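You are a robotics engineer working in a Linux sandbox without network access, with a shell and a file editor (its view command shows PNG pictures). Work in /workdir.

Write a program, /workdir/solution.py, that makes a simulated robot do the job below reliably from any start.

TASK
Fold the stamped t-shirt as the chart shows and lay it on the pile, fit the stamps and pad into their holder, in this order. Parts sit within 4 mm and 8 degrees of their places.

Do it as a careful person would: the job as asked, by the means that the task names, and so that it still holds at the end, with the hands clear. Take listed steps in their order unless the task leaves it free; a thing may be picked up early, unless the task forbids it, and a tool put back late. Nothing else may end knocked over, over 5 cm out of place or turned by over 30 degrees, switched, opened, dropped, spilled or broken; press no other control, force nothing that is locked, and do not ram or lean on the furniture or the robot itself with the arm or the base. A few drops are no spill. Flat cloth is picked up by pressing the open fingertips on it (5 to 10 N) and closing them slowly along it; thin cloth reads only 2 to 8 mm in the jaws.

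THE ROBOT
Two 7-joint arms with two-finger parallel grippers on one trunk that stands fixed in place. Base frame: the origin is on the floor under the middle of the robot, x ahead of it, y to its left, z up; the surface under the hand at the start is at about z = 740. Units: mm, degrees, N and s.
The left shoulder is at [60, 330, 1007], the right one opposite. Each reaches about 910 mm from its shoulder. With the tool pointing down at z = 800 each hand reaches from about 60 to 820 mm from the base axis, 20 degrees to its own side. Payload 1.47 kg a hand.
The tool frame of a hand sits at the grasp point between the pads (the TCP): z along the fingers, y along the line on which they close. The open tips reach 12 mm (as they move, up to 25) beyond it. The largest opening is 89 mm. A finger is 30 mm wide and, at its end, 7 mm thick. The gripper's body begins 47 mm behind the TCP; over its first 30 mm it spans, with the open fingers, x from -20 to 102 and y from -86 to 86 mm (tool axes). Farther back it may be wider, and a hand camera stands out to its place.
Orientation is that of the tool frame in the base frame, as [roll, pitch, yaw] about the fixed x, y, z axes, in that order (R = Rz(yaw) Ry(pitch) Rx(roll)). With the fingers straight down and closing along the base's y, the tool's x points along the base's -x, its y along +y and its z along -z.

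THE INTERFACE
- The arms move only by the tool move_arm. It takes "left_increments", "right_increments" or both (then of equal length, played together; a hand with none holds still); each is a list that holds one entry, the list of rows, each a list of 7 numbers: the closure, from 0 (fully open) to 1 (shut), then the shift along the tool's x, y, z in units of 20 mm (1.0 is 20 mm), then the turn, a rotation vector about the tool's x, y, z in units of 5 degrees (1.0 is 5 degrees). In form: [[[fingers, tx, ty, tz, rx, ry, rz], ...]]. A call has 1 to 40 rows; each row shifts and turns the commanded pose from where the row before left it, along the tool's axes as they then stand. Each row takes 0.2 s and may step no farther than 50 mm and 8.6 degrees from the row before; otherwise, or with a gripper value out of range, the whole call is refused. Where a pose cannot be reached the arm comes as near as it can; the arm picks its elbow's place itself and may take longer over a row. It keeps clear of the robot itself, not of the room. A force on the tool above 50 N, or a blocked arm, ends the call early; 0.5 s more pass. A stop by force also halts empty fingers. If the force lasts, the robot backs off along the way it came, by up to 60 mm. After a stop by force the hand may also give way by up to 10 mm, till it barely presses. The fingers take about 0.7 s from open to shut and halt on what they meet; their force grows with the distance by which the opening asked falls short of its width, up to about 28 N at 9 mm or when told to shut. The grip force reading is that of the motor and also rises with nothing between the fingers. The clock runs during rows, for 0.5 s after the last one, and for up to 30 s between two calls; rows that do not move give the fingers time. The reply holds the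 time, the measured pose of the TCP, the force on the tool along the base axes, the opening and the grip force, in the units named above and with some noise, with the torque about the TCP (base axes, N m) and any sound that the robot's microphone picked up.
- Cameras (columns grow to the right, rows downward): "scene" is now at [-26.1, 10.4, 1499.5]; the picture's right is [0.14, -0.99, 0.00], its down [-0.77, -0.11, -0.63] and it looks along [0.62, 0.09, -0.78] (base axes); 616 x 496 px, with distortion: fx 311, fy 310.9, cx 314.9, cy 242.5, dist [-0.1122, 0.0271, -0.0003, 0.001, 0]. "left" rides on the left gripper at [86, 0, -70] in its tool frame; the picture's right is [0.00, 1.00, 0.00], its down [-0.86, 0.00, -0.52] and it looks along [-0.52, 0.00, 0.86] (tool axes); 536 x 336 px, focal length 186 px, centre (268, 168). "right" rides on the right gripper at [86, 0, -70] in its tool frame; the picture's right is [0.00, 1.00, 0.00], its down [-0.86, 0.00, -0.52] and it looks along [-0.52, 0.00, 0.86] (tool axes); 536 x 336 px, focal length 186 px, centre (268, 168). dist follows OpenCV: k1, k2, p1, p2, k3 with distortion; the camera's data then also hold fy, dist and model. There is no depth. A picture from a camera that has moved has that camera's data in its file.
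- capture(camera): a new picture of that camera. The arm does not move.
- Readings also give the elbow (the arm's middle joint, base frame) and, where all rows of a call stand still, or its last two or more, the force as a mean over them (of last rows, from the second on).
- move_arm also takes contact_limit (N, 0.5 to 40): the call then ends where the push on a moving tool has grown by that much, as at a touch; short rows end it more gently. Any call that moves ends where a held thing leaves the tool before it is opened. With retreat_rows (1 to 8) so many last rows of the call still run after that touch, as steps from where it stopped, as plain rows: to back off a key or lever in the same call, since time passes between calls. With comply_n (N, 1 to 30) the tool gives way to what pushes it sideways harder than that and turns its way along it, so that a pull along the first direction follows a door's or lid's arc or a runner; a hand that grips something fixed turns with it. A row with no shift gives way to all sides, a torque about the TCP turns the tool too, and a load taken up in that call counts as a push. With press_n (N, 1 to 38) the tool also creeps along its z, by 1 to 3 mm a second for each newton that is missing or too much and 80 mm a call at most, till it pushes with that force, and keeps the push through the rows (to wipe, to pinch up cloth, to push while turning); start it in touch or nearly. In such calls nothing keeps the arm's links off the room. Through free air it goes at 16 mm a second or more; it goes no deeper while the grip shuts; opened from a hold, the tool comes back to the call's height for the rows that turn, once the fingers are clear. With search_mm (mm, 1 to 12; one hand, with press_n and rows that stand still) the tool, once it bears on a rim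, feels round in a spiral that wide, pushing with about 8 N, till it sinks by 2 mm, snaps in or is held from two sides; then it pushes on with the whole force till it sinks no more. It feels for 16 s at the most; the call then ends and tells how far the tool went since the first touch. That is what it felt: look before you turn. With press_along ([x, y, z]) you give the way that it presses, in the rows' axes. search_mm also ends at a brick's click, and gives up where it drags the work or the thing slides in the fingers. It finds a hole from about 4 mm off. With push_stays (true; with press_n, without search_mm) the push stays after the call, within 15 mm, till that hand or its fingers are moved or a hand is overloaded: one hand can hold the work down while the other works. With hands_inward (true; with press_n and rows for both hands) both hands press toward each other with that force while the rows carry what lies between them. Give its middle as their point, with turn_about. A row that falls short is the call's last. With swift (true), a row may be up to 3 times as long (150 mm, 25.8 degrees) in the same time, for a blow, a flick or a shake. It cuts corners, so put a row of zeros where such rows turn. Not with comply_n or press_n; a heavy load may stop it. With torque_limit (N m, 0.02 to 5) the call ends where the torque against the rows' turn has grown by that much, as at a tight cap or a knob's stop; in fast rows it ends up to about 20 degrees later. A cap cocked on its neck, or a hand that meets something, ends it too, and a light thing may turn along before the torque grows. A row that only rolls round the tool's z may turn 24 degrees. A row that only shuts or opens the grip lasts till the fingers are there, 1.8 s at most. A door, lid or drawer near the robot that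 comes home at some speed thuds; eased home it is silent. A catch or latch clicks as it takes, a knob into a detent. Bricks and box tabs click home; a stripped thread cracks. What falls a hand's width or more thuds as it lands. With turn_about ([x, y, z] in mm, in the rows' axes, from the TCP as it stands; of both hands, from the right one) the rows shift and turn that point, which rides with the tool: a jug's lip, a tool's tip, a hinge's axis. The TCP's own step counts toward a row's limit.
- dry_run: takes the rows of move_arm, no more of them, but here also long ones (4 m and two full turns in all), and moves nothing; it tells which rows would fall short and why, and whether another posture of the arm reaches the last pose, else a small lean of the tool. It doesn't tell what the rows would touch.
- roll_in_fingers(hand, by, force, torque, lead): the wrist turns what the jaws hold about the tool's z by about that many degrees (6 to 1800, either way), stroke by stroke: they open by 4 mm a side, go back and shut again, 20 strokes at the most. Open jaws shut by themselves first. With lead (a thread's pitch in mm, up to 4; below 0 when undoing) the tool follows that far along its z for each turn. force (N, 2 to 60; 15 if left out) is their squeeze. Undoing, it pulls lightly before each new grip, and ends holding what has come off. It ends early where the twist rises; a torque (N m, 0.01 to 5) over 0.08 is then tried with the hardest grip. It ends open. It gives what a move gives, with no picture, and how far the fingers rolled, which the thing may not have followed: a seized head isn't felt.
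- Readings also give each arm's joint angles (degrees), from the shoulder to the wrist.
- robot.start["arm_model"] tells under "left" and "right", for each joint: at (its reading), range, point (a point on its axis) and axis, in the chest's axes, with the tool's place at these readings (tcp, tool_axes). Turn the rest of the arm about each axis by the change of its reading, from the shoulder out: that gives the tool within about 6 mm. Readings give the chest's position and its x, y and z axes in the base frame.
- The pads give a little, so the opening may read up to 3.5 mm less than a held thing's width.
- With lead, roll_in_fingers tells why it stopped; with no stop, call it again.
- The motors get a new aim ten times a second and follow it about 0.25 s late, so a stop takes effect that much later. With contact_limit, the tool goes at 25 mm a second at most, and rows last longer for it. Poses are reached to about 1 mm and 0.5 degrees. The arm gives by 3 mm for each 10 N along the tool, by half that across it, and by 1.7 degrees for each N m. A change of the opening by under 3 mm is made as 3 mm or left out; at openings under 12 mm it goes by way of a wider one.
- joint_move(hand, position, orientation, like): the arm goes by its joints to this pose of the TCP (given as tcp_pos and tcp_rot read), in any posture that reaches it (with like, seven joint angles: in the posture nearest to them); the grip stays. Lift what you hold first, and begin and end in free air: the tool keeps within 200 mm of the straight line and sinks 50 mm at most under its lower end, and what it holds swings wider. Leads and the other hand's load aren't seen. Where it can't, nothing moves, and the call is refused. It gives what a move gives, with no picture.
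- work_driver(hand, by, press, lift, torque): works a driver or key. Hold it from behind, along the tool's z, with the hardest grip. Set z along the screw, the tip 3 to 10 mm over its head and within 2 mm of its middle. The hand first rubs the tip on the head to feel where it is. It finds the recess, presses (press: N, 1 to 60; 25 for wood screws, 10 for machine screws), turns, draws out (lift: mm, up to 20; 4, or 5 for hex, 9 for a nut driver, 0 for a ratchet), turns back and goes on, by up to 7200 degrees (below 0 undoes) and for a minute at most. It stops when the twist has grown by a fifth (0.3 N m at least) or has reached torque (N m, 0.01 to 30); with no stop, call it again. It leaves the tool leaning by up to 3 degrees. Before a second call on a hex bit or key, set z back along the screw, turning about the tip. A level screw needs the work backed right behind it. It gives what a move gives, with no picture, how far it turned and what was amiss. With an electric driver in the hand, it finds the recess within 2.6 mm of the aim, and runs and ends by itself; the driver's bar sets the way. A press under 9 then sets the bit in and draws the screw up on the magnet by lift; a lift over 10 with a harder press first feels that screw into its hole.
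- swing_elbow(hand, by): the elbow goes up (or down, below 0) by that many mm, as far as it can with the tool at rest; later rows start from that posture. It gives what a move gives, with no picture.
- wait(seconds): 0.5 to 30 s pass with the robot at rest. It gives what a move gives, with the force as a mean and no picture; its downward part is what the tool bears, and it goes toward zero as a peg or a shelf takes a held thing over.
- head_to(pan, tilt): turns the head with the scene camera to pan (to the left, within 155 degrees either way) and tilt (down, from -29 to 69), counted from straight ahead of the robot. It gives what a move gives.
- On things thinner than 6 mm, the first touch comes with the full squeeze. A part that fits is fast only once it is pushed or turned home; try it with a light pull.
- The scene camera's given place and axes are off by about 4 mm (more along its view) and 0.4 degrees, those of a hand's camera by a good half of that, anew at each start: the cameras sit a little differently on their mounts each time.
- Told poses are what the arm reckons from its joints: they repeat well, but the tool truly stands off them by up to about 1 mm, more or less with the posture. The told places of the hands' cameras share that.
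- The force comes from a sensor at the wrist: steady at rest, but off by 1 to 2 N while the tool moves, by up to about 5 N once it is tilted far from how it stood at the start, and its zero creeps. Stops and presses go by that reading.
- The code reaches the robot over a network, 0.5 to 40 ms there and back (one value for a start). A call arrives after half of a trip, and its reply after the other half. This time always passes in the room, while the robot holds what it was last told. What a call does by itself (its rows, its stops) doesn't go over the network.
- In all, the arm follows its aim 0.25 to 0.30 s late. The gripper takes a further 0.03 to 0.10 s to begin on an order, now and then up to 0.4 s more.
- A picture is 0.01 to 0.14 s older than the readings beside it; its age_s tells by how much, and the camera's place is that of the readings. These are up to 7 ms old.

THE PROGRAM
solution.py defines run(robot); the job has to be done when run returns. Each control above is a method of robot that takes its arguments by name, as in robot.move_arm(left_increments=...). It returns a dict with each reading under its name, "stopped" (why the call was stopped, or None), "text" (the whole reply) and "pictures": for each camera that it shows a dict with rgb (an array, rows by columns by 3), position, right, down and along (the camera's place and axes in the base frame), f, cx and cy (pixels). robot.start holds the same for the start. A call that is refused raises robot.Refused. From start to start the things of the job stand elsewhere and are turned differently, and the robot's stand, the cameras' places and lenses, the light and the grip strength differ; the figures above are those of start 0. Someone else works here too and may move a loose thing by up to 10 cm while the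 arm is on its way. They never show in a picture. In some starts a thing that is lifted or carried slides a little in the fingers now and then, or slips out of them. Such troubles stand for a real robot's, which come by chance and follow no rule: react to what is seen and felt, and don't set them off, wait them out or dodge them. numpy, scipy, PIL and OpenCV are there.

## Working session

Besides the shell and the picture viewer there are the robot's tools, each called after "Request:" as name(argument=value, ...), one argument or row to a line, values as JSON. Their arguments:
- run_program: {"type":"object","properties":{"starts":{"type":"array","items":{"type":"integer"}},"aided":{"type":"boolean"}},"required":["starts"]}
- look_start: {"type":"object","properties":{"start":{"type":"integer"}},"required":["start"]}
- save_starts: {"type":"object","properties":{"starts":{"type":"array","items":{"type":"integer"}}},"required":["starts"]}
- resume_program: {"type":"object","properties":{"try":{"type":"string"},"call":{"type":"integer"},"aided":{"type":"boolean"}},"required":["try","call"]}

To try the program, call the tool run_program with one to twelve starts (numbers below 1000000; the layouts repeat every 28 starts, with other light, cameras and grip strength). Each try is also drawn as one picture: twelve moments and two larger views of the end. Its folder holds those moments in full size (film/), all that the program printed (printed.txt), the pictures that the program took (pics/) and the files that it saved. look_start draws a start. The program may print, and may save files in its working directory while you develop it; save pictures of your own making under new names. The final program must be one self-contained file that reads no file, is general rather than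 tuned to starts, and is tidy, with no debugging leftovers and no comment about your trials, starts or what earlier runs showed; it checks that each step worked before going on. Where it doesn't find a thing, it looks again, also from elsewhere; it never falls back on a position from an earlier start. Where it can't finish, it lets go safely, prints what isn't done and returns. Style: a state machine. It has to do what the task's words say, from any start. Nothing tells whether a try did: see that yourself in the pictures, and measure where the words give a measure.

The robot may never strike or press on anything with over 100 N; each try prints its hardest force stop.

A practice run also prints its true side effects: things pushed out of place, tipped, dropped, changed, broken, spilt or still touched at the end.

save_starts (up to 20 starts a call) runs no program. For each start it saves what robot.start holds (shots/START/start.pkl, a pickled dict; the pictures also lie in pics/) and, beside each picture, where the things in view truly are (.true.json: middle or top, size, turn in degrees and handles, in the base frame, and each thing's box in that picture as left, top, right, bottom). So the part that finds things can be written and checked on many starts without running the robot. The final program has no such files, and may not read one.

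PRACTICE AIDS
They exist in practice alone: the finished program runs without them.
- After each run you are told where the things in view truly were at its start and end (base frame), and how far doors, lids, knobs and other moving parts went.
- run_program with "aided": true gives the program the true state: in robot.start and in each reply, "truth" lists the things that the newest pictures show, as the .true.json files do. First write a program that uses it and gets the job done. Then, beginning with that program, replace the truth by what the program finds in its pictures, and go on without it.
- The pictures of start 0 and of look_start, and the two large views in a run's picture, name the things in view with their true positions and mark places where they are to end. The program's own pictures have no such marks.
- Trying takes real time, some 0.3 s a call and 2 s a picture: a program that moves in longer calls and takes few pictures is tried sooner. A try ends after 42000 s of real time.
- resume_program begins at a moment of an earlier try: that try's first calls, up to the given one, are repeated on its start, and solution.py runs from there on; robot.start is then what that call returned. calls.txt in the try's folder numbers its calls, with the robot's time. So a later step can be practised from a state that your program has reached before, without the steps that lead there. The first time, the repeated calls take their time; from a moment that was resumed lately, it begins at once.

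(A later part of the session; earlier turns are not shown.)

Request:
run_program(
  starts=[59,60,63,68,70,71,76,77,80,83],
  aided=true,
)

```text
start 59: the program ran to its end; ended at 549 s after 375 calls; force stops 0; side effects: none; picture: runs/013_start59/film.png
truly, at the start (base frame, mm): stamped t-shirt middle [629.0, -202.0, 766.0], its own corners (two of the hem, then the upper outer ends) [[648.0, -205.0, 741.0], [606.0, -154.0, 741.0], [578.0, -123.0, 745.0], [706.0, -264.0, 741.0]], the middle of its top edge [609.0, -88.0, 741.0], 24% lying open; stamp holder middle [706.0, 223.0, 748.0], turned 90.0 degrees; round fabric stamp middle [587.0, -66.0, 756.0], turned -123.0 degrees; square fabric stamp middle [486.0, 305.0, 754.0], turned -16.0 degrees; hexagon fabric stamp middle [475.0, 178.0, 754.0], turned 142.0 degrees; oblong fabric stamp middle [601.0, 16.0, 754.0], turned -99.0 degrees; fabric ink pad middle [565.0, 190.0, 751.0], turned -17.0 degrees
truly, at the end (base frame, mm): stamped t-shirt middle [629.0, -202.0, 766.0], its own corners (two of the hem, then the upper outer ends) [[648.0, -205.0, 741.0], [606.0, -154.0, 741.0], [578.0, -122.0, 745.0], [706.0, -264.0, 741.0]], the middle of its top edge [609.0, -88.0, 741.0], 24% lying open; stamp holder middle [709.0, 222.0, 748.0], turned 90.0 degrees; round fabric stamp middle [678.0, 165.0, 762.0], turned -17.0 degrees; square fabric stamp middle [679.0, 223.0, 762.0], turned 0.0 degrees; hexagon fabric stamp middle [737.0, 164.0, 762.0], turned 150.0 degrees; oblong fabric stamp middle [736.0, 223.0, 762.0], turned -90.0 degrees; fabric ink pad middle [709.0, 278.0, 759.0], turned -89.0 degrees; folded t-shirt middle [578.0, -653.0, 771.0], turned -75.0 degrees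; folded t-shirt middle [587.0, -641.0, 750.0], turned -77.0 degrees
Trying to clear the work zone: there is no free place for the round stamp
Trying to clear the work zone: there is no free place for the round stamp
Trying to clear the work zone: there is no free place for the round stamp
Trying to clear the work zone: there is no free place for the round stamp
Trying to clear the work zone: there is no free place for the round stamp
Trying to clear the work zone: there is no free place for the round stamp
Trying to clear the work zone: there is no free place for the round stamp
Trying to clear the work zone: there is no free place for the round stamp
Trying to clear the work zone: there is no free place for the round stamp
Trying to clear the work zone: there is no free place for the round stamp
Trying to fit the stamps and the pad: the ink pad did not go down into its well
Not done: clear the work zone

start 60: the program ran to its end; ended at 389 s after 248 calls; force stops 0; side effects: none; picture: runs/013_start60/film.png
truly, at the start (base frame, mm): stamped t-shirt middle [603.0, -591.0, 766.0], its own corners (two of the hem, then the upper outer ends) [[622.0, -595.0, 741.0], [580.0, -543.0, 741.0], [553.0, -510.0, 745.0], [679.0, -654.0, 741.0]], the middle of its top edge [587.0, -477.0, 741.0], 24% lying open; stamp holder middle [679.0, -209.0, 748.0], turned 82.0 degrees; round fabric stamp middle [466.0, -332.0, 754.0], turned 141.0 degrees; square fabric stamp middle [404.0, -35.0, 754.0], turned -91.0 degrees; hexagon fabric stamp middle [348.0, -200.0, 754.0], turned 99.0 degrees; oblong fabric stamp middle [341.0, -316.0, 754.0], turned -173.0 degrees; fabric ink pad middle [486.0, -72.0, 751.0], turned 169.0 degrees
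truly, at the end (base frame, mm): stamped t-shirt middle [603.0, -591.0, 766.0], its own corners (two of the hem, then the upper outer ends) [[622.0, -595.0, 741.0], [580.0, -543.0, 741.0], [553.0, -510.0, 745.0], [679.0, -654.0, 741.0]], the middle of its top edge [587.0, -477.0, 741.0], 24% lying open; stamp holder middle [681.0, -213.0, 748.0], turned 80.0 degrees; round fabric stamp middle [640.0, -265.0, 762.0], turned 127.0 degrees; square fabric stamp middle [650.0, -207.0, 762.0], turned -100.0 degrees; hexagon fabric stamp middle [699.0, -276.0, 762.0], turned 83.0 degrees; oblong fabric stamp middle [707.0, -219.0, 762.0], turned -100.0 degrees; fabric ink pad middle [691.0, -158.0, 759.0], turned 80.0 degrees
Trying to draw the pile up: stopped in row 3 (right hand): the held thing left the tool; the commanded pose is now the measured one
Trying to put the holder back: stopped in row 3 (right hand): the held thing left the tool; the commanded pose is now the measured one
Trying to fit the stamps and the pad: the hexagon stamp did not go down into its well
Done.

start 63: the program ran to its end; ended at 349 s after 229 calls; force stops 0; side effects: none; picture: runs/013_start63/film.png
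truly, at the start (base frame, mm): stamped t-shirt middle [654.0, -648.0, 766.0], its own corners (two of the hem, then the upper outer ends) [[672.0, -650.0, 741.0], [624.0, -604.0, 741.0], [593.0, -575.0, 745.0], [737.0, -701.0, 741.0]], the middle of its top edge [622.0, -538.0, 741.0], 24% lying open; stamp holder middle [720.0, -264.0, 748.0], turned -63.0 degrees; round fabric stamp middle [409.0, -103.0, 754.0], turned -83.0 degrees; square fabric stamp middle [636.0, -87.0, 754.0], turned 157.0 degrees; hexagon fabric stamp middle [442.0, -432.0, 754.0], turned 74.0 degrees; oblong fabric stamp middle [478.0, -217.0, 754.0], turned 99.0 degrees; fabric ink pad middle [597.0, -465.0, 751.0], turned 0.0 degrees
truly, at the end (base frame, mm): stamped t-shirt middle [654.0, -648.0, 766.0], its own corners (two of the hem, then the upper outer ends) [[672.0, -650.0, 741.0], [624.0, -604.0, 741.0], [593.0, -575.0, 745.0], [737.0, -701.0, 741.0]], the middle of its top edge [622.0, -538.0, 741.0], 24% lying open; stamp holder middle [717.0, -267.0, 748.0], turned -64.0 degrees; round fabric stamp middle [719.0, -201.0, 762.0], turned -88.0 degrees; square fabric stamp middle [745.0, -254.0, 762.0], turned 116.0 degrees; hexagon fabric stamp middle [664.0, -227.0, 762.0], turned 116.0 degrees; oblong fabric stamp middle [692.0, -279.0, 762.0], turned 117.0 degrees; fabric ink pad middle [742.0, -317.0, 759.0], turned 117.0 degrees
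Trying to draw the pile up: stopped in row 3 (right hand): the held thing left the tool; the commanded pose is now the measured one
Trying to draw the pile up: stopped in row 3 (right hand): the held thing left the tool; the commanded pose is now the measured one
Trying to put the pile back: stopped in row 3 (right hand): the held thing left the tool; the commanded pose is now the measured one
Done.

start 68: the program ran to its end; ended at 405 s after 307 calls; force stops 1, the hardest at 50 N; side effects: none; picture: runs/013_start68/film.png
truly, at the start (base frame, mm): stamped t-shirt middle [552.0, -147.0, 766.0], its own corners (two of the hem, then the upper outer ends) [[570.0, -152.0, 741.0], [531.0, -98.0, 741.0], [507.0, -64.0, 745.0], [623.0, -215.0, 741.0]], the middle of its top edge [542.0, -33.0, 741.0], 24% lying open; stamp holder middle [623.0, 177.0, 748.0], turned -177.0 degrees; round fabric stamp middle [325.0, 65.0, 754.0], turned 159.0 degrees; square fabric stamp middle [528.0, 338.0, 754.0], turned -179.0 degrees; hexagon fabric stamp middle [442.0, 43.0, 754.0], turned -2.0 degrees; oblong fabric stamp middle [351.0, 296.0, 754.0], turned -89.0 degrees; fabric ink pad middle [415.0, 206.0, 751.0], turned 0.0 degrees; folding chart middle [760.0, -145.0, 873.0], turned -77.0 degrees
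truly, at the end (base frame, mm): stamped t-shirt middle [552.0, -147.0, 766.0], its own corners (two of the hem, then the upper outer ends) [[570.0, -152.0, 741.0], [531.0, -98.0, 741.0], [507.0, -64.0, 745.0], [623.0, -215.0, 741.0]], the middle of its top edge [542.0, -33.0, 741.0], 24% lying open; stamp holder middle [630.0, 199.0, 748.0], turned -163.0 degrees; round fabric stamp middle [695.0, 186.0, 762.0], turned -179.0 degrees; square fabric stamp middle [639.0, 171.0, 762.0], turned -163.0 degrees; hexagon fabric stamp middle [677.0, 243.0, 762.0], turned 17.0 degrees; oblong fabric stamp middle [623.0, 225.0, 762.0], turned -163.0 degrees; fabric ink pad middle [578.0, 182.0, 759.0], turned 17.0 degrees; folded t-shirt middle [452.0, -543.0, 771.0], turned -75.0 degrees; folded t-shirt middle [463.0, -532.0, 750.0], turned -78.0 degrees
Trying to draw the pile up: stopped in row 3 (right hand): the held thing left the tool; the commanded pose is now the measured one
Trying to fit the stamps and the pad: stopped in row 4 (left hand): the force on the tool passed its limit at 50 N (the readings are from after the stop); the commanded pose is now the measured one
Trying to fit the stamps and the pad: the ink pad is not squarely in the fingers
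Done.

start 70: the program ran to its end; ended at 487 s after 351 calls; force stops 0; side effects: none; picture: runs/013_start70/film.png
truly, at the start (base frame, mm): stamped t-shirt middle [572.0, -430.0, 766.0], its own corners (two of the hem, then the upper outer ends) [[591.0, -432.0, 741.0], [545.0, -384.0, 741.0], [515.0, -354.0, 745.0], [653.0, -486.0, 741.0]], the middle of its top edge [545.0, -318.0, 741.0], 24% lying open; stamp holder middle [695.0, 38.0, 748.0], turned 121.0 degrees; round fabric stamp middle [357.0, -45.0, 754.0], turned -166.0 degrees; square fabric stamp middle [508.0, 55.0, 754.0], turned 11.0 degrees; hexagon fabric stamp middle [408.0, -161.0, 754.0], turned 24.0 degrees; oblong fabric stamp middle [404.0, 149.0, 754.0], turned -119.0 degrees; fabric ink pad middle [492.0, 147.0, 751.0], turned -152.0 degrees; folding chart middle [840.0, -367.0, 873.0], turned -101.0 degrees; folded t-shirt middle [482.0, -619.0, 771.0], turned -82.0 degrees; folded t-shirt middle [494.0, -609.0, 750.0], turned -85.0 degrees
truly, at the end (base frame, mm): stamped t-shirt middle [572.0, -430.0, 766.0], its own corners (two of the hem, then the upper outer ends) [[591.0, -432.0, 741.0], [545.0, -384.0, 741.0], [515.0, -354.0, 745.0], [653.0, -486.0, 741.0]], the middle of its top edge [545.0, -318.0, 741.0], 24% lying open; stamp holder middle [708.0, 416.0, 748.0], turned 171.0 degrees; round fabric stamp middle [356.0, 249.0, 754.0], turned -165.0 degrees; square fabric stamp middle [508.0, 55.0, 754.0], turned 11.0 degrees; hexagon fabric stamp middle [408.0, -161.0, 754.0], turned 24.0 degrees; oblong fabric stamp middle [404.0, 149.0, 754.0], turned -119.0 degrees; fabric ink pad middle [485.0, 280.0, 751.0], turned -153.0 degrees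; folded t-shirt middle [482.0, -619.0, 771.0], turned -82.0 degrees; folded t-shirt middle [494.0, -609.0, 750.0], turned -85.0 degrees
clear the work zone: stopped in row 13 (left hand): the held thing left the tool; the commanded pose is now the measured one
Trying to clear the work zone: the holder was lost from sight
Trying to clear the work zone: the holder was lost from sight
Trying to clear the work zone: the holder was lost from sight
Trying to clear the work zone: the holder was lost from sight
Trying to clear the work zone: the holder was lost from sight
Trying to clear the work zone: the holder was lost from sight
Trying to clear the work zone: the holder was lost from sight
Trying to clear the work zone: the holder was lost from sight
Trying to clear the work zone: the holder was lost from sight
Trying to clear the work zone: the holder was lost from sight
Trying to clear the work zone: the holder was lost from sight
Trying to put the holder back: the holder was lost from sight
Trying to put the holder back: the holder was lost from sight
Trying to put the holder back: the holder was lost from sight
Trying to put the holder back: the holder was lost from sight
Trying to put the holder back: the holder was lost from sight
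Trying to put the holder back: the holder was lost from sight
Trying to fit the stamps and the pad: the holder was lost from sight
Trying to fit the stamps and the pad: the holder was lost from sight
Trying to fit the stamps and the pad: the holder was lost from sight
Trying to fit the stamps and the pad: the holder was lost from sight
Trying to fit the stamps and the pad: the holder was lost from sight
Trying to fit the stamps and the pad: the holder was lost from sight
Trying to fit the stamps and the pad: the holder was lost from sight
Trying to fit the stamps and the pad: the holder was lost from sight
Trying to fit the stamps and the pad: the holder was lost from sight
Trying to fit the stamps and the pad: the holder was lost from sight
Trying to fit the stamps and the pad: the holder was lost from sight
Trying to fit the stamps and the pad: the holder was lost from sight
Trying to fit the stamps and the pad: the holder was lost from sight
Trying to fit the stamps and the pad: the holder was lost from sight
Trying to fit the stamps and the pad: the holder was lost from sight
Trying to fit the stamps and the pad: the holder was lost from sight
Trying to fit the stamps and the pad: the holder was lost from sight
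Trying to fit the stamps and the pad: the holder was lost from sight
Not done: clear the work zone, put the holder back, fit the stamps and the pad

start 71: the program ran to its end; ended at 294 s after 200 calls; force stops 0; side effects: none; picture: runs/013_start71/film.png
truly, at the start (base frame, mm): stamped t-shirt middle [455.0, -224.0, 766.0], its own corners (two of the hem, then the upper outer ends) [[473.0, -232.0, 741.0], [442.0, -173.0, 741.0], [422.0, -136.0, 745.0], [518.0, -301.0, 741.0]], the middle of its top edge [461.0, -110.0, 741.0], 24% lying open; stamp holder middle [508.0, 52.0, 748.0], turned -16.0 degrees; round fabric stamp middle [310.0, 80.0, 754.0], turned 119.0 degrees; square fabric stamp middle [345.0, 239.0, 754.0], turned -44.0 degrees; hexagon fabric stamp middle [278.0, 359.0, 754.0], turned -167.0 degrees; oblong fabric stamp middle [323.0, 168.0, 754.0], turned 54.0 degrees; fabric ink pad middle [413.0, 335.0, 751.0], turned 18.0 degrees
truly, at the end (base frame, mm): stamped t-shirt middle [455.0, -224.0, 766.0], its own corners (two of the hem, then the upper outer ends) [[473.0, -232.0, 741.0], [442.0, -173.0, 741.0], [422.0, -136.0, 745.0], [518.0, -301.0, 741.0]], the middle of its top edge [461.0, -110.0, 741.0], 24% lying open; stamp holder middle [508.0, 51.0, 748.0], turned -16.0 degrees; round fabric stamp middle [461.0, 98.0, 762.0], turned -165.0 degrees; square fabric stamp middle [517.0, 80.0, 762.0], turned -106.0 degrees; hexagon fabric stamp middle [444.0, 40.0, 762.0], turned 164.0 degrees; oblong fabric stamp middle [499.0, 24.0, 762.0], turned -16.0 degrees; fabric ink pad middle [562.0, 36.0, 759.0], turned -16.0 degrees; folded t-shirt middle [481.0, -535.0, 771.0], turned -60.0 degrees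; folded t-shirt middle [489.0, -531.0, 750.0], turned -62.0 degrees
Done.

start 76: the program ran to its end; ended at 993 s after 743 calls; force stops 0; side effects: none; picture: runs/013_start76/film.png
truly, at the start (base frame, mm): stamped t-shirt middle [512.0, -183.0, 766.0], its own corners (two of the hem, then the upper outer ends) [[531.0, -186.0, 741.0], [489.0, -135.0, 741.0], [462.0, -102.0, 745.0], [588.0, -245.0, 741.0]], the middle of its top edge [495.0, -69.0, 741.0], 24% lying open; stamp holder middle [549.0, 150.0, 748.0], turned 174.0 degrees; round fabric stamp middle [354.0, 64.0, 754.0], turned 166.0 degrees; square fabric stamp middle [332.0, 286.0, 754.0], turned -122.0 degrees; hexagon fabric stamp middle [426.0, 35.0, 754.0], turned -4.0 degrees; oblong fabric stamp middle [402.0, 228.0, 754.0], turned 87.0 degrees; fabric ink pad middle [489.0, 338.0, 751.0], turned -164.0 degrees; folding chart middle [716.0, -263.0, 873.0], turned -88.0 degrees; folded t-shirt middle [380.0, -403.0, 771.0], turned -63.0 degrees; folded t-shirt middle [387.0, -398.0, 750.0], turned -66.0 degrees
truly, at the end (base frame, mm): stamped t-shirt middle [513.0, -183.0, 766.0], its own corners (two of the hem, then the upper outer ends) [[531.0, -186.0, 741.0], [489.0, -135.0, 741.0], [462.0, -102.0, 745.0], [588.0, -245.0, 741.0]], the middle of its top edge [495.0, -69.0, 741.0], 24% lying open; stamp holder middle [560.0, 149.0, 748.0], turned 173.0 degrees; round fabric stamp middle [614.0, 112.0, 762.0], turned 12.0 degrees; square fabric stamp middle [557.0, 119.0, 762.0], turned 173.0 degrees; hexagon fabric stamp middle [622.0, 172.0, 762.0], turned -7.0 degrees; oblong fabric stamp middle [371.0, 263.0, 754.0], turned 79.0 degrees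; fabric ink pad middle [505.0, 155.0, 759.0], turned 173.0 degrees; folded t-shirt middle [383.0, -407.0, 771.0], turned -68.0 degrees; folded t-shirt middle [391.0, -399.0, 750.0], turned -71.0 degrees
Trying to clear the work zone: the square stamp is not squarely in the fingers
Trying to clear the work zone: stopped in row 3 (left hand): the held thing left the tool; the commanded pose is now the measured one
Trying to put the holder back: stopped in row 12 (left hand): the held thing left the tool; the commanded pose is now the measured one
Trying to fit the stamps and the pad: the ink pad is not in its well
Trying to fit the stamps and the pad: the hexagon stamp did not go down into its well
Trying to fit the stamps and the pad: the round stamp is not in its well
Trying to fit the stamps and the pad: the hexagon stamp did not go down into its well
Trying to fit the stamps and the pad: the ink pad is not in its well
Trying to fit the stamps and the pad: the round stamp is not in its well
Trying to fit the stamps and the pad: the round stamp is not in its well
Trying to fit the stamps and the pad: the oblong stamp is not where it was
Trying to fit the stamps and the pad: the round stamp is not where it was
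Trying to fit the stamps and the pad: the hexagon stamp is not in its well
Trying to fit the stamps and the pad: the round stamp is not where it was
Not done: fit the stamps and the pad

start 77: the program ran to its end; ended at 281 s after 193 calls; force stops 0; side effects: none; picture: runs/013_start77/film.png
truly, at the start (base frame, mm): stamped t-shirt middle [479.0, -81.0, 766.0], its own corners (two of the hem, then the upper outer ends) [[494.0, -93.0, 741.0], [479.0, -28.0, 741.0], [468.0, 13.0, 745.0], [520.0, -171.0, 741.0]], the middle of its top edge [513.0, 29.0, 741.0], 24% lying open; stamp holder middle [540.0, 179.0, 748.0], turned 40.0 degrees; round fabric stamp middle [281.0, 410.0, 754.0], turned -50.0 degrees; square fabric stamp middle [350.0, 185.0, 754.0], turned 7.0 degrees; hexagon fabric stamp middle [391.0, 362.0, 754.0], turned 124.0 degrees; oblong fabric stamp middle [341.0, 56.0, 754.0], turned -23.0 degrees; fabric ink pad middle [517.0, 426.0, 751.0], turned 98.0 degrees; folding chart middle [704.0, -286.0, 873.0], turned -88.0 degrees
truly, at the end (base frame, mm): stamped t-shirt middle [479.0, -81.0, 766.0], its own corners (two of the hem, then the upper outer ends) [[494.0, -93.0, 741.0], [479.0, -28.0, 741.0], [468.0, 13.0, 745.0], [520.0, -171.0, 741.0]], the middle of its top edge [513.0, 29.0, 741.0], 24% lying open; stamp holder middle [549.0, 179.0, 748.0], turned 38.0 degrees; round fabric stamp middle [484.0, 168.0, 762.0], turned -73.0 degrees; square fabric stamp middle [530.0, 204.0, 762.0], turned 39.0 degrees; hexagon fabric stamp middle [521.0, 121.0, 762.0], turned 98.0 degrees; oblong fabric stamp middle [565.0, 157.0, 762.0], turned 38.0 degrees; fabric ink pad middle [593.0, 214.0, 759.0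], turned 39.0 degrees; folded t-shirt middle [421.0, -540.0, 771.0], turned -118.0 degrees; folded t-shirt middle [430.0, -544.0, 750.0], turned -121.0 degrees
Trying to fit the stamps and the pad: the ink pad did not go down into its well
Done.

start 80: the program ran to its end; ended at 1045 s after 667 calls; force stops 0; side effects: none; picture: runs/013_start80/film.png
truly, at the start (base frame, mm): stamped t-shirt middle [529.0, -539.0, 766.0], its own corners (two of the hem, then the upper outer ends) [[544.0, -550.0, 741.0], [526.0, -486.0, 741.0], [514.0, -446.0, 745.0], [574.0, -627.0, 741.0]], the middle of its top edge [558.0, -428.0, 741.0], 24% lying open; stamp holder middle [687.0, -180.0, 748.0], turned 31.0 degrees; round fabric stamp middle [423.0, -331.0, 754.0], turned 178.0 degrees; square fabric stamp middle [501.0, -177.0, 754.0], turned -6.0 degrees; hexagon fabric stamp middle [329.0, -207.0, 754.0], turned 92.0 degrees; oblong fabric stamp middle [372.0, -85.0, 754.0], turned -104.0 degrees; fabric ink pad middle [383.0, 30.0, 751.0], turned -98.0 degrees
truly, at the end (base frame, mm): stamped t-shirt middle [529.0, -539.0, 766.0], its own corners (two of the hem, then the upper outer ends) [[544.0, -550.0, 741.0], [526.0, -486.0, 741.0], [514.0, -446.0, 745.0], [574.0, -627.0, 741.0]], the middle of its top edge [558.0, -428.0, 741.0], 24% lying open; stamp holder middle [687.0, -180.0, 748.0], turned 31.0 degrees; round fabric stamp middle [418.0, 232.0, 754.0], turned -89.0 degrees; square fabric stamp middle [500.0, 233.0, 754.0], turned -6.0 degrees; hexagon fabric stamp middle [324.0, 232.0, 754.0], turned 93.0 degrees; oblong fabric stamp middle [580.0, 233.0, 754.0], turned -104.0 degrees; fabric ink pad middle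 [372.0, 313.0, 751.0], turned -98.0 degrees; folded t-shirt middle [488.0, -845.0, 771.0], turned -60.0 degrees; folded t-shirt middle [494.0, -840.0, 750.0], turned -63.0 degrees
Trying to clear the work zone: there is no free place for the holder
Trying to clear the work zone: there is no free place for the holder
Trying to clear the work zone: there is no free place for the holder
Trying to clear the work zone: there is no free place for the holder
Trying to clear the work zone: there is no free place for the holder
Trying to clear the work zone: there is no free place for the holder
Trying to clear the work zone: there is no free place for the holder
Trying to clear the work zone: there is no free place for the holder
Trying to clear the work zone: there is no free place for the holder
Trying to fit the stamps and the pad: the right hand fell short
Trying to fit the stamps and the pad: the right hand fell short
Trying to fit the stamps and the pad: the right hand fell short
Trying to fit the stamps and the pad: the right hand fell short
Trying to fit the stamps and the pad: the right hand fell short
Trying to fit the stamps and the pad: the right hand fell short
Trying to fit the stamps and the pad: the right hand fell short
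Trying to fit the stamps and the pad: the right hand fell short
Trying to fit the stamps and the pad: the right hand fell short
Trying to fit the stamps and the pad: the right hand fell short
Trying to fit the stamps and the pad: the right hand fell short
Trying to fit the stamps and the pad: the right hand fell short
Trying to fit the stamps and the pad: the right hand fell short
Trying to fit the stamps and the pad: the right hand fell short
Trying to fit the stamps and the pad: the right hand fell short
Trying to fit the stamps and the pad: the right hand fell short
Trying to fit the stamps and the pad: the right hand fell short
Trying to fit the stamps and the pad: the right hand fell short
Not done: clear the work zone, fit the stamps and the pad

start 83: the program ran to its end; ended at 383 s after 228 calls; force stops 0; side effects: none; picture: runs/013_start83/film.png
truly, at the start (base frame, mm): stamped t-shirt middle [648.0, -466.0, 766.0], its own corners (two of the hem, then the upper outer ends) [[664.0, -477.0, 741.0], [645.0, -413.0, 741.0], [632.0, -373.0, 745.0], [695.0, -553.0, 741.0]], the middle of its top edge [676.0, -354.0, 741.0], 24% lying open; stamp holder middle [705.0, -66.0, 748.0], turned 121.0 degrees; round fabric stamp middle [510.0, 152.0, 754.0], turned -81.0 degrees; square fabric stamp middle [509.0, -112.0, 754.0], turned 170.0 degrees; hexagon fabric stamp middle [444.0, -131.0, 754.0], turned -148.0 degrees; oblong fabric stamp middle [491.0, 31.0, 754.0], turned 65.0 degrees; fabric ink pad middle [507.0, -255.0, 751.0], turned 114.0 degrees
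truly, at the end (base frame, mm): stamped t-shirt middle [648.0, -466.0, 766.0], its own corners (two of the hem, then the upper outer ends) [[664.0, -477.0, 741.0], [645.0, -413.0, 741.0], [632.0, -373.0, 745.0], [695.0, -553.0, 741.0]], the middle of its top edge [676.0, -354.0, 741.0], 24% lying open; stamp holder middle [704.0, -67.0, 748.0], turned 121.0 degrees; round fabric stamp middle [707.0, -133.0, 762.0], turned -118.0 degrees; square fabric stamp middle [677.0, -84.0, 762.0], turned -149.0 degrees; hexagon fabric stamp middle [759.0, -102.0, 762.0], turned -118.0 degrees; oblong fabric stamp middle [727.0, -53.0, 762.0], turned 121.0 degrees; fabric ink pad middle [674.0, -20.0, 759.0], turned 121.0 degrees
Done.
```

```bash
cd /workdir
cat > tmp/lg.sh <<'EOF'
#!/bin/bash
# lg.sh run start fromcall tocall : compact log
awk -v a=$3 -v b=$4 '{ if ($1 ~ /^[0-9]+$/) n=$1; if (n>=a && n<=b) print }' /workdir/runs/$1_start$2/log.txt | sed -E 's/(PIC [a-z]*) \[.*/\1/; s/ R[0-9]+//; s/stopped in row/row/; s/the force on the tool changed.*/touch/; s/; the comm.*//; s/<[a-z_]*<[a-z_]* / /' | cut -c1-${5:-170}
EOF
chmod +x tmp/lg.sh; for s in 59 60 63 68 70 71 76 77 80 83; do echo "$s $(grep -m1 '\.\. survey' runs/013_start$s/log.txt | cut -c1-110)"; grep -B1 TROUBLE runs/013_start$s/log.txt | grep -E '^[0-9]' | cut -d' ' -f1 | head -8 | tr '\n' ' '; echo; done; sed -n 1,400p runs/013_start63/log.txt | grep -B4 -m1 TROUBLE | cut -c1-170
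```

```text
59   .. survey ([404, 452, 860, -60], 'holder(706.1,222.0,90.5)', 'pile(577.5,-650.8,16.8)', ['ink(564.1,189.7,-1
324 
60   .. survey ([304, 152, 721, -113], 'holder(679.0,-210.1,82.0)', 'pile(486.3,-963.9,-4.9)', [])
74 127 215 
63   .. survey ([348, 56, 908, -209], 'holder(719.2,-265.0,-63.0)', 'pile(525.3,-939.6,-22.2)', ['ink(596.1,-466.
90 98 120 
68   .. survey ([240, 508, 619, -60], 'holder(622.8,176.8,183.4)', 'pile(449.2,-540.5,14.8)', ['ink(414.5,205.8,0
105 195 278 
70   .. survey ([298, 360, 742, -60], 'holder(694.2,38.0,121.2)', 'pile(481.6,-617.0,8.6)', ['square(507.5,54.8,1
67 76 84 92 100 108 116 124 
71   .. survey ([252, 492, 660, -60], 'holder(507.4,52.2,-16.1)', 'pile(476.5,-536.2,32.8)', ['round(309.6,80.5,2

76   .. survey ([208, 560, 631, 19], 'holder(548.0,150.3,174.3)', 'pile(379.0,-400.4,27.3)', ['oblong(401.6,227.4
44 119 180 296 371 442 475 514 
77   .. survey ([200, 556, 607, -60], 'holder(539.8,178.6,39.8)', 'pile(417.4,-532.9,-19.8)', ['square(350.4,184.
130 
80   .. survey ([304, 152, 734, -113], 'holder(687.2,-181.4,30.8)', 'pile(487.3,-843.8,31.4)', ['square(501.5,-17
174 193 212 231 250 273 296 319 
83   .. survey ([348, 256, 770, -60], 'holder(704.6,-67.0,121.3)', 'pile(697.9,-815.9,12.0)', ['square(507.6,-111

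87 travel<slide_pile<fetch_pile 7 t114 R344 r[559, -938, 811] j7:42 o88.8 F[0, 0, 2] 
88 touch_down<slide_pile<fetch_pile 7 t115 R349 r[557, -936, 799] j7:42 o88.8 F[0, 0, 0] STOP stopped in row 3 (right hand): the force on the tool changed by as much as w
89 slide_pile<fetch_pile 31 t121 R388 r[480, -971, 790] j7:130 o90.8 F[1, 0, 9] 
90 slide_pile<fetch_pile 4 t122 R394 r[478, -968, 818] j7:130 o88.8 F[0, 0, 0] STOP stopped in row 3 (right hand): the held thing left the tool; the commanded pose is now
!! TROUBLE stopped in row 3 (right hand): the held thing left the tool; the commanded pose is now the measured one
```

```bash
cd /workdir; echo 70; tmp/lg.sh 013 70 58 76; echo 76; tmp/lg.sh 013 76 38 50;  tmp/lg.sh 013 76 112 122; tmp/lg.sh 013 76 172 183; echo 68; tmp/lg.sh 013 68 160 200; echo 80;  tmp/lg.sh 013 80 170 176; echo 60; tmp/lg.sh 013 60 14 30
```

```text
70
58 carry 2 t82 r[356, 247, 855] j7:-63 o88.8 F[0, 1, 0] 
59 sight<carry PIC right
  .. sight round(355.4,247.9,-8.0)
== CLEAR call 59 t 82
  .. plan ('holder(694.2,38.0,121.2)', 'holder(692.0,472.0,180.0)', 'left', 270, 8)
60 travel<rest 15 t86 r[181, -590, 902] j7:-77 o88.8 F[0, 0, 0] 
61 travel<pick_up 14 t89 l[721, 35, 925] j7:128 o86.0 F[0, -1, 0] 
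62 sight<pick_up PIC left
  .. sight holder(694.3,38.5,121.1)
63 pick_up<carry 5 t91 l[716, 56, 792] j7:119 o86.0 F[0, 0, 0] 
64 pick_up<carry 1 t92 l[715, 54, 770] j7:120 o86.0 F[0, 0, 0] 
65 grip<pick_up 1 t94 l[715, 54, 770] j7:120 o73.6 F[-1, 0, 0] 
66 pick_up<carry 3 t95 l[714, 55, 826] j7:121 o73.6 F[0, 0, -2] 
67 carry 13 t98 l[688, 497, 824] j7:133 o0.0 F[0, 0, 0] STOP row 13 (left hand): the held thing left the tool
!! TROUBLE row 13 (left hand): the held thing left the tool
68 let_go 1 t99 l[689, 496, 824] j7:133 o16.0 F[0, 0, 0] 
69 let_go 3 t100 l[688, 496, 873] j7:135 o16.0 F[0, 0, 0] r[182, -590, 903] j7:-77 o88.8 F[0, 0, 0] 
70 let_go 3 t102 l[688, 496, 874] j7:135 o60.0 F[0, 0, 0] r[182, -590, 903] j7:-77 o60.0 F[0, 0, 0] 
== CLEAR call 70 t 102
71 travel<rest 10 t104 l[180, 590, 903] j7:112 o60.0 F[0, 0, 0] 
72 look_toward<overview PIC scene
73 travel<close_view 13 t107 l[678, 18, 923] j7:76 o88.8 F[0, 0, 0] 
74 close_view<sight_twice PIC left
75 travel<close_view 3 t109 l[679, 22, 923] j7:76 o88.8 F[0, 0, 0] 
76 close_view<sight_twice PIC left
!! TROUBLE the holder was lost from sight
76
38 carry 1 t51 l[404, 329, 855] j7:-71 o88.9 F[0, 0, 0] 
39 sight<carry PIC left
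  .. sight hexagon(402.6,329.9,-2.7)
== CLEAR call 39 t 51
  .. plan ('square(331.4,285.9,-31.8)', 'square(324.0,344.0,-31.8)', 'left', 0.0, 0)
40 travel<pick_up 11 t54 l[331, 286, 855] j7:85 o54.7 F[0, 0, 0] 
41 sight<pick_up PIC left
  .. sight square(332.0,286.0,-31.8)
42 pick_up<carry 3 t55 l[332, 286, 797] j7:84 o54.7 F[0, 0, 0] 
43 pick_up<carry 1 t57 l[331, 286, 775] j7:84 o54.7 F[0, 0, 0] 
44 grip<pick_up 1 t58 l[331, 286, 775] j7:84 o0.0 F[0, 0, 0] 
!! TROUBLE the square stamp is not squarely in the fingers
45 let_go 1 t59 l[331, 286, 775] j7:84 o16.0 F[0, 0, 0] 
46 let_go 5 t60 l[331, 286, 874] j7:86 o16.0 F[0, 0, 0] r[180, -589, 903] j7:-82 o88.9 F[0, 0, 0] 
47 let_go 3 t62 l[331, 286, 874] j7:86 o60.4 F[0, 0, 0] r[180, -589, 903] j7:-82 o60.0 F[0, 0, 0] 
== CLEAR call 47 t 62
48 travel<rest 7 t65 l[180, 589, 905] j7:118 o60.4 F[0, 0, 0] 
49 look_toward<overview head_to t66 
50 look_toward<overview PIC scene
112 sight<carry PIC right
  .. sight square(244.3,343.9,-30.2)
== CLEAR call 112 t 148
  .. plan ('oblong(400.6,228.6,86.9)', 'oblong(356.0,392.0,86.9)', 'left', 180.0, 0)
113 travel<rest 16 t153 r[180, -589, 910] j7:35 o88.9 F[0, 0, 0] 
114 travel<pick_up 9 t155 l[400, 228, 855] j7:57 o46.0 F[0, 1, 0] 
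115 sight<pick_up PIC left
  .. sight oblong(401.2,228.7,87.1)
116 pick_up<carry 3 t157 l[402, 228, 796] j7:60 o46.0 F[0, 0, 0] 
117 pick_up<carry 1 t158 l[401, 228, 775] j7:62 o46.0 F[0, 0, 0] 
118 grip<pick_up 1 t159 l[401, 228, 775] j7:62 o28.1 F[0, 0, 0] 
119 pick_up<carry 3 t160 l[401, 229, 830] j7:58 o0.0 F[0, 0, 0] STOP row 3 (left hand): the held thing left the tool
!! TROUBLE row 3 (left hand): the held thing left the tool
120 let_go 1 t161 l[401, 229, 830] j7:58 o16.0 F[0, 0, 0] 
121 let_go 3 t162 l[401, 229, 874] j7:56 o16.0 F[0, 0, 0] r[180, -589, 910] j7:35 o88.9 F[0, 0, 0] 
122 let_go 3 t164 l[401, 229, 874] j7:56 o60.0 F[0, 0, 0] r[180, -589, 910] j7:35 o60.0 F[0, 0, 0] 
== CLEAR call 122 t 164
172 close_view PIC right
  .. sight_pile pile(382.2,-406.5,22.0)
== RETURN_HOLDER call 172 t 233
  .. plan ('holder(788.0,154.9,270.1)', 'holder(549.2,150.4,174.4)', 'left', 270, -24)
173 travel<rest 7 t235 r[181, -590, 903] j7:106 o88.9 F[1, 0, 0] 
174 travel<pick_up 12 t238 l[761, 254, 894] j7:-71 o85.9 F[-1, -1, 0] 
175 sight<pick_up PIC left
  .. sight holder(785.7,148.8,270.2)
176 pick_up<carry 5 t240 l[763, 162, 795] j7:-66 o85.9 F[0, 0, 0] 
177 pick_up<carry 1 t242 l[760, 154, 773] j7:-66 o85.9 F[0, 0, 0] 
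178 grip<pick_up 1 t243 l[760, 155, 774] j7:-66 o73.7 F[0, -1, 2] 
179 pick_up<carry 3 t244 l[760, 154, 827] j7:-65 o73.7 F[0, 0, -2] 
180 carry 17 t248 l[622, 167, 829] j7:-112 o0.0 F[0, 0, 0] STOP row 12 (left hand): the held thing left the tool
!! TROUBLE row 12 (left hand): the held thing left the tool
181 let_go 1 t248 l[622, 167, 829] j7:-112 o16.0 F[0, 0, 0] 
182 let_go 3 t250 l[622, 166, 873] j7:-112 o16.0 F[0, 0, 0] r[181, -590, 904] j7:106 o88.9 F[0, 0, 0] 
183 let_go 3 t251 l[622, 166, 872] j7:-112 o60.4 F[0, 0, 0] r[181, -590, 904] j7:106 o60.0 F[0, 0, 0] 
== RETURN_HOLDER call 183 t 251
68
160 travel<close_view 10 t215 l[637, 300, 884] j7:-58 o88.8 F[0, -1, 0] 
161 close_view<survey_parts PIC left
162 travel<close_view 3 t216 l[693, 302, 883] j7:-64 o88.8 F[0, 0, 0] 
163 close_view<survey_parts PIC left
164 travel<close_view 3 t218 l[690, 360, 884] j7:-63 o88.8 F[1, 0, 0] 
165 close_view<survey_parts PIC left
166 travel<close_view 3 t219 l[632, 357, 884] j7:-57 o88.8 F[0, 0, -1] 
167 close_view<survey_parts PIC left
168 travel<close_view 3 t221 l[578, 332, 885] j7:-55 o88.8 F[0, 0, 0] 
169 close_view<survey_parts PIC left
  .. plan ('holder(632.1,295.4,180.2)', 'holder(619.0,182.0,187.2)', 'left', 90, 0)
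170 travel<pick_up 8 t224 l[592, 320, 919] j7:33 o86.0 F[0, 0, 0] 
171 sight<pick_up PIC left
  .. sight holder(630.2,295.0,179.6)
172 pick_up<carry 5 t226 l[629, 320, 790] j7:35 o86.0 F[0, 0, 0] 
173 pick_up<carry 1 t227 l[631, 317, 772] j7:35 o87.2 F[-1, -2, 6] 
174 grip<pick_up 1 t229 l[632, 317, 778] j7:34 o74.4 F[-4, 0, 14] 
175 pick_up<carry 3 t230 l[628, 321, 814] j7:35 o74.4 F[0, 0, -3] 
176 carry 4 t232 l[615, 207, 824] j7:52 o74.4 F[0, 0, -2] 
177 carry 4 t233 l[617, 206, 781] j7:54 o74.4 F[-2, 2, 9] 
178 carry 5 t234 l[617, 206, 781] j7:54 o74.4 F[0, 0, -1] STOP row 3 (left hand): touch
179 grip<carry 1 t235 l[618, 207, 781] j7:54 o81.6 F[0, 0, 0] 
180 carry 3 t236 l[617, 206, 816] j7:52 o81.6 F[0, 0, 0] 
181 carry 3 t238 l[576, 201, 918] j7:52 o88.4 F[0, 0, -1] 
182 sight<carry PIC left
  .. sight holder(620.9,183.4,187.2)
== RETURN_HOLDER call 182 t 238
== FIT call 182 t 238
183 travel<rest 10 t240 l[180, 590, 903] j7:70 o88.4 F[1, 0, -1] 
184 look_toward<overview PIC scene
185 travel<close_view 11 t243 l[615, 162, 925] j7:120 o88.4 F[0, 1, -1] 
186 close_view<sight_twice PIC left
187 travel<close_view 13 t247 l[628, 206, 924] j7:-57 o88.4 F[0, 0, 0] 
188 close_view<sight_twice PIC left
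189 travel<close_view 6 t250 l[428, 297, 884] j7:-45 o88.4 F[0, 0, 0] 
190 close_view<survey_parts PIC left
191 travel<close_view 4 t251 l[332, 280, 885] j7:-46 o88.4 F[0, 0, 0] 
192 close_view<survey_parts PIC left
193 travel<close_view 7 t254 l[644, 127, 884] j7:-60 o88.8 F[-1, 1, 1] 
194 close_view<survey_parts PIC left
195 travel<close_view 4 t255 l[692, 142, 888] j7:-64 o88.8 F[-1, 0, 1] STOP row 4 (left hand): the force on the tool passed its limit at 50 N (the readings
!! TROUBLE row 4 (left hand): the force on the tool passed its limit at 50 N (the readings are from after the stop)
196 let_go 1 t256 l[692, 142, 887] j7:-64 o88.4 F[-1, 0, 1] r[179, -589, 905] j7:100 o88.8 F[0, 0, 0] 
197 let_go 3 t257 l[692, 142, 887] j7:-64 o59.6 F[0, 0, -1] r[179, -589, 905] j7:100 o60.0 F[0, 0, 0] 
== FIT call 197 t 257
198 travel<rest 12 t260 l[180, 590, 903] j7:-40 o59.6 F[0, 0, -1] 
199 look_toward<overview PIC scene
200 travel<close_view 11 t263 l[617, 164, 922] j7:115 o88.4 F[0, 0, -1] 
80
170 close_view<survey_parts PIC left
171 travel<close_view 6 t263 l[311, 199, 885] j7:87 o88.8 F[0, 0, 0] 
172 close_view<survey_parts PIC left
173 travel<close_view 4 t265 l[370, 277, 885] j7:90 o88.8 F[0, 0, 0] 
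174 close_view<survey_parts PIC left
!! TROUBLE there is no free place for the holder
175 let_go 1 t266 l[370, 277, 885] j7:90 o88.8 F[0, 0, 0] r[181, -590, 904] j7:77 o88.8 F[0, 0, 0] 
176 let_go 3 t267 l[370, 277, 885] j7:90 o60.0 F[0, 0, 0] r[181, -590, 904] j7:77 o60.0 F[0, 0, 0] 
== CLEAR call 176 t 267
60
14 travel<close_view 13 t22 r[689, -229, 923] j7:-76 o88.8 F[0, 0, 0] 
15 close_view<sight_twice PIC right
16 travel<close_view 13 t25 r[676, -189, 923] j7:97 o88.8 F[0, 0, 0] 
17 close_view<sight_twice PIC right
18 travel<close_view 9 t29 r[404, -526, 882] j7:95 o88.8 F[0, 0, 0] 
19 close_view<survey_parts PIC right
20 travel<close_view 3 t30 r[414, -564, 884] j7:95 o88.8 F[0, 0, 0] 
21 close_view<survey_parts PIC right
22 travel<close_view 3 t32 r[459, -612, 884] j7:93 o88.8 F[0, 0, 0] 
23 close_view<survey_parts PIC right
24 travel<close_view 3 t33 r[424, -600, 885] j7:95 o88.8 F[0, 0, 0] 
25 close_view<survey_parts PIC right
26 travel<close_view 3 t34 r[470, -652, 883] j7:93 o88.8 F[0, 0, 0] 
27 close_view<survey_parts PIC right
28 travel<close_view 3 t35 r[434, -637, 885] j7:94 o88.8 F[0, 0, 0] 
29 close_view<survey_parts PIC right
30 travel<close_view 3 t36 r[400, -642, 884] j7:94 o88.8 F[0, 0, 0] 
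```

View /workdir/runs/013_start80/film.png

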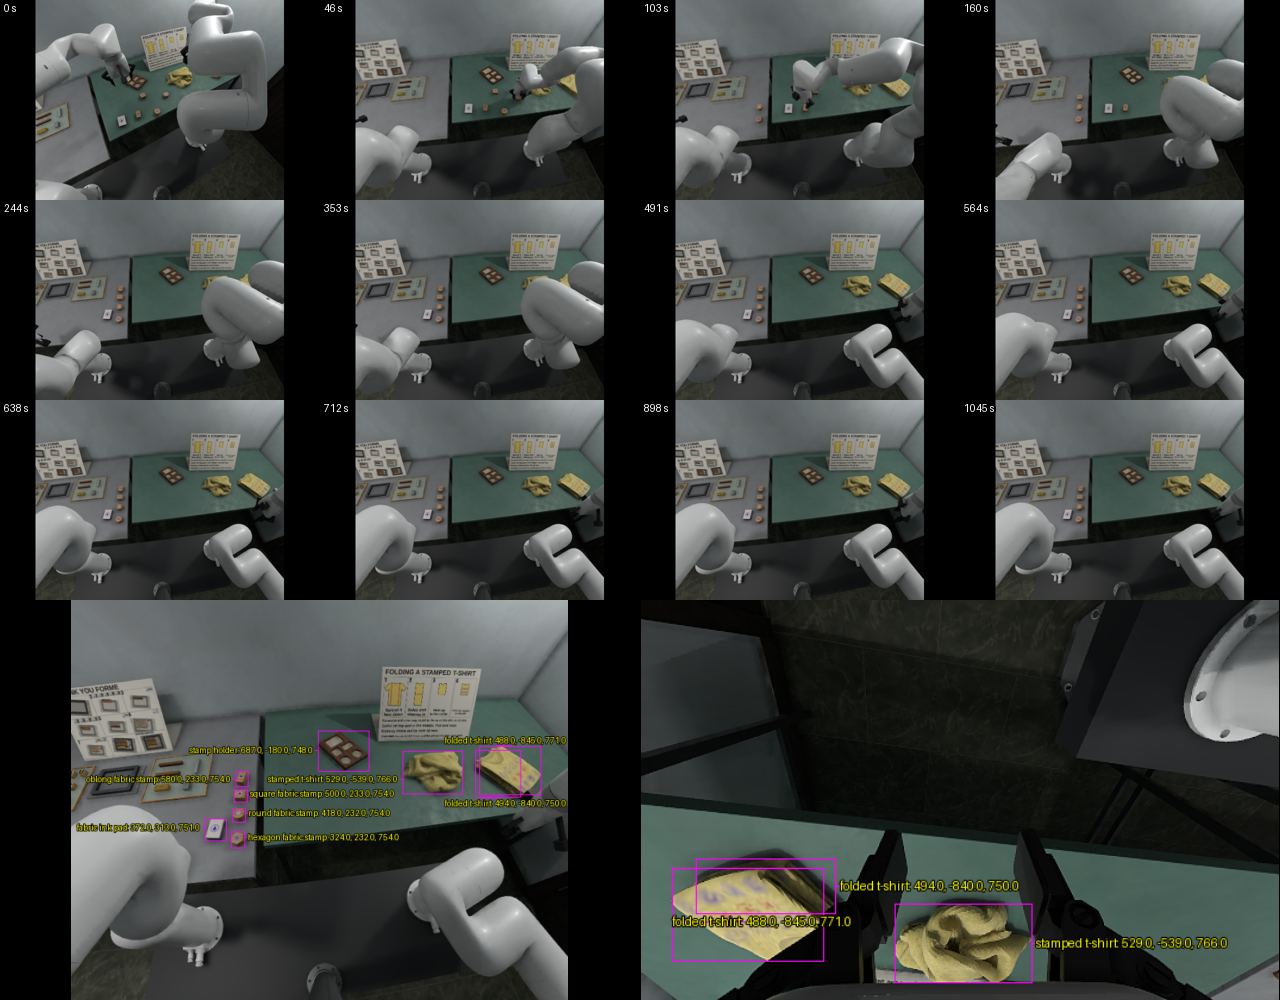

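```bash
cd /workdir; cat tmp/tile.py; f() { ls runs/013_start$1/pics/*_scene.png | sed -n "$2p"; }; python3 tmp/tile.py tmp/a.png 0.8 3 $(f 60 2) $(f 63 2) $(f 70 3) $(f 68 4) $(f 59 3) $(f 76 7); tmp/lg.sh 013 68 105 160 | grep -E '^(==|!!|  \.\.)'; grep -m1 '\.\. survey' runs/013_start68/log.txt
```

```text
import sys, cv2, numpy as np
out, sc, cols = sys.argv[1], float(sys.argv[2]), int(sys.argv[3])
ims=[cv2.resize(cv2.imread(f),None,fx=sc,fy=sc,interpolation=cv2.INTER_CUBIC if sc>1 else cv2.INTER_AREA) for f in sys.argv[4:]]
H=max(i.shape[0] for i in ims); W=max(i.shape[1] for i in ims)
rows=(len(ims)+cols-1)//cols
o=np.zeros((rows*H,cols*W,3),np.uint8)
for k,i in enumerate(ims):
    i=i.copy(); cv2.putText(i,sys.argv[4+k].split('/')[-1][:-4],(5,15),0,0.5,(0,0,255),1)
    o[k//cols*H:k//cols*H+i.shape[0],k%cols*W:k%cols*W+i.shape[1]]=i
cv2.imwrite(out,o)
!! TROUBLE row 3 (right hand): the held thing left the tool
== FETCH_PILE call 107 t 149
  .. sight_pile pile(381.7,-422.2,-193.5)
== FETCH_PILE call 113 t 159
  .. sight_pile pile(380.0,-434.5,-175.0)
== STACK call 115 t 161
== RETURN_PILE call 115 t 161
  .. sight_pile pile(380.1,-434.5,-174.7)
== RETURN_PILE call 121 t 175
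  .. sight_pile pile(452.5,-542.0,15.0)
== RETURN_HOLDER call 123 t 177
  .. survey ([240, 508, 619, -60], 'holder(622.8,176.8,183.4)', 'pile(449.2,-540.5,14.8)', ['ink(414.5,205.8,0.1)', 'round(325.4,65.0,-18.2)'])
```

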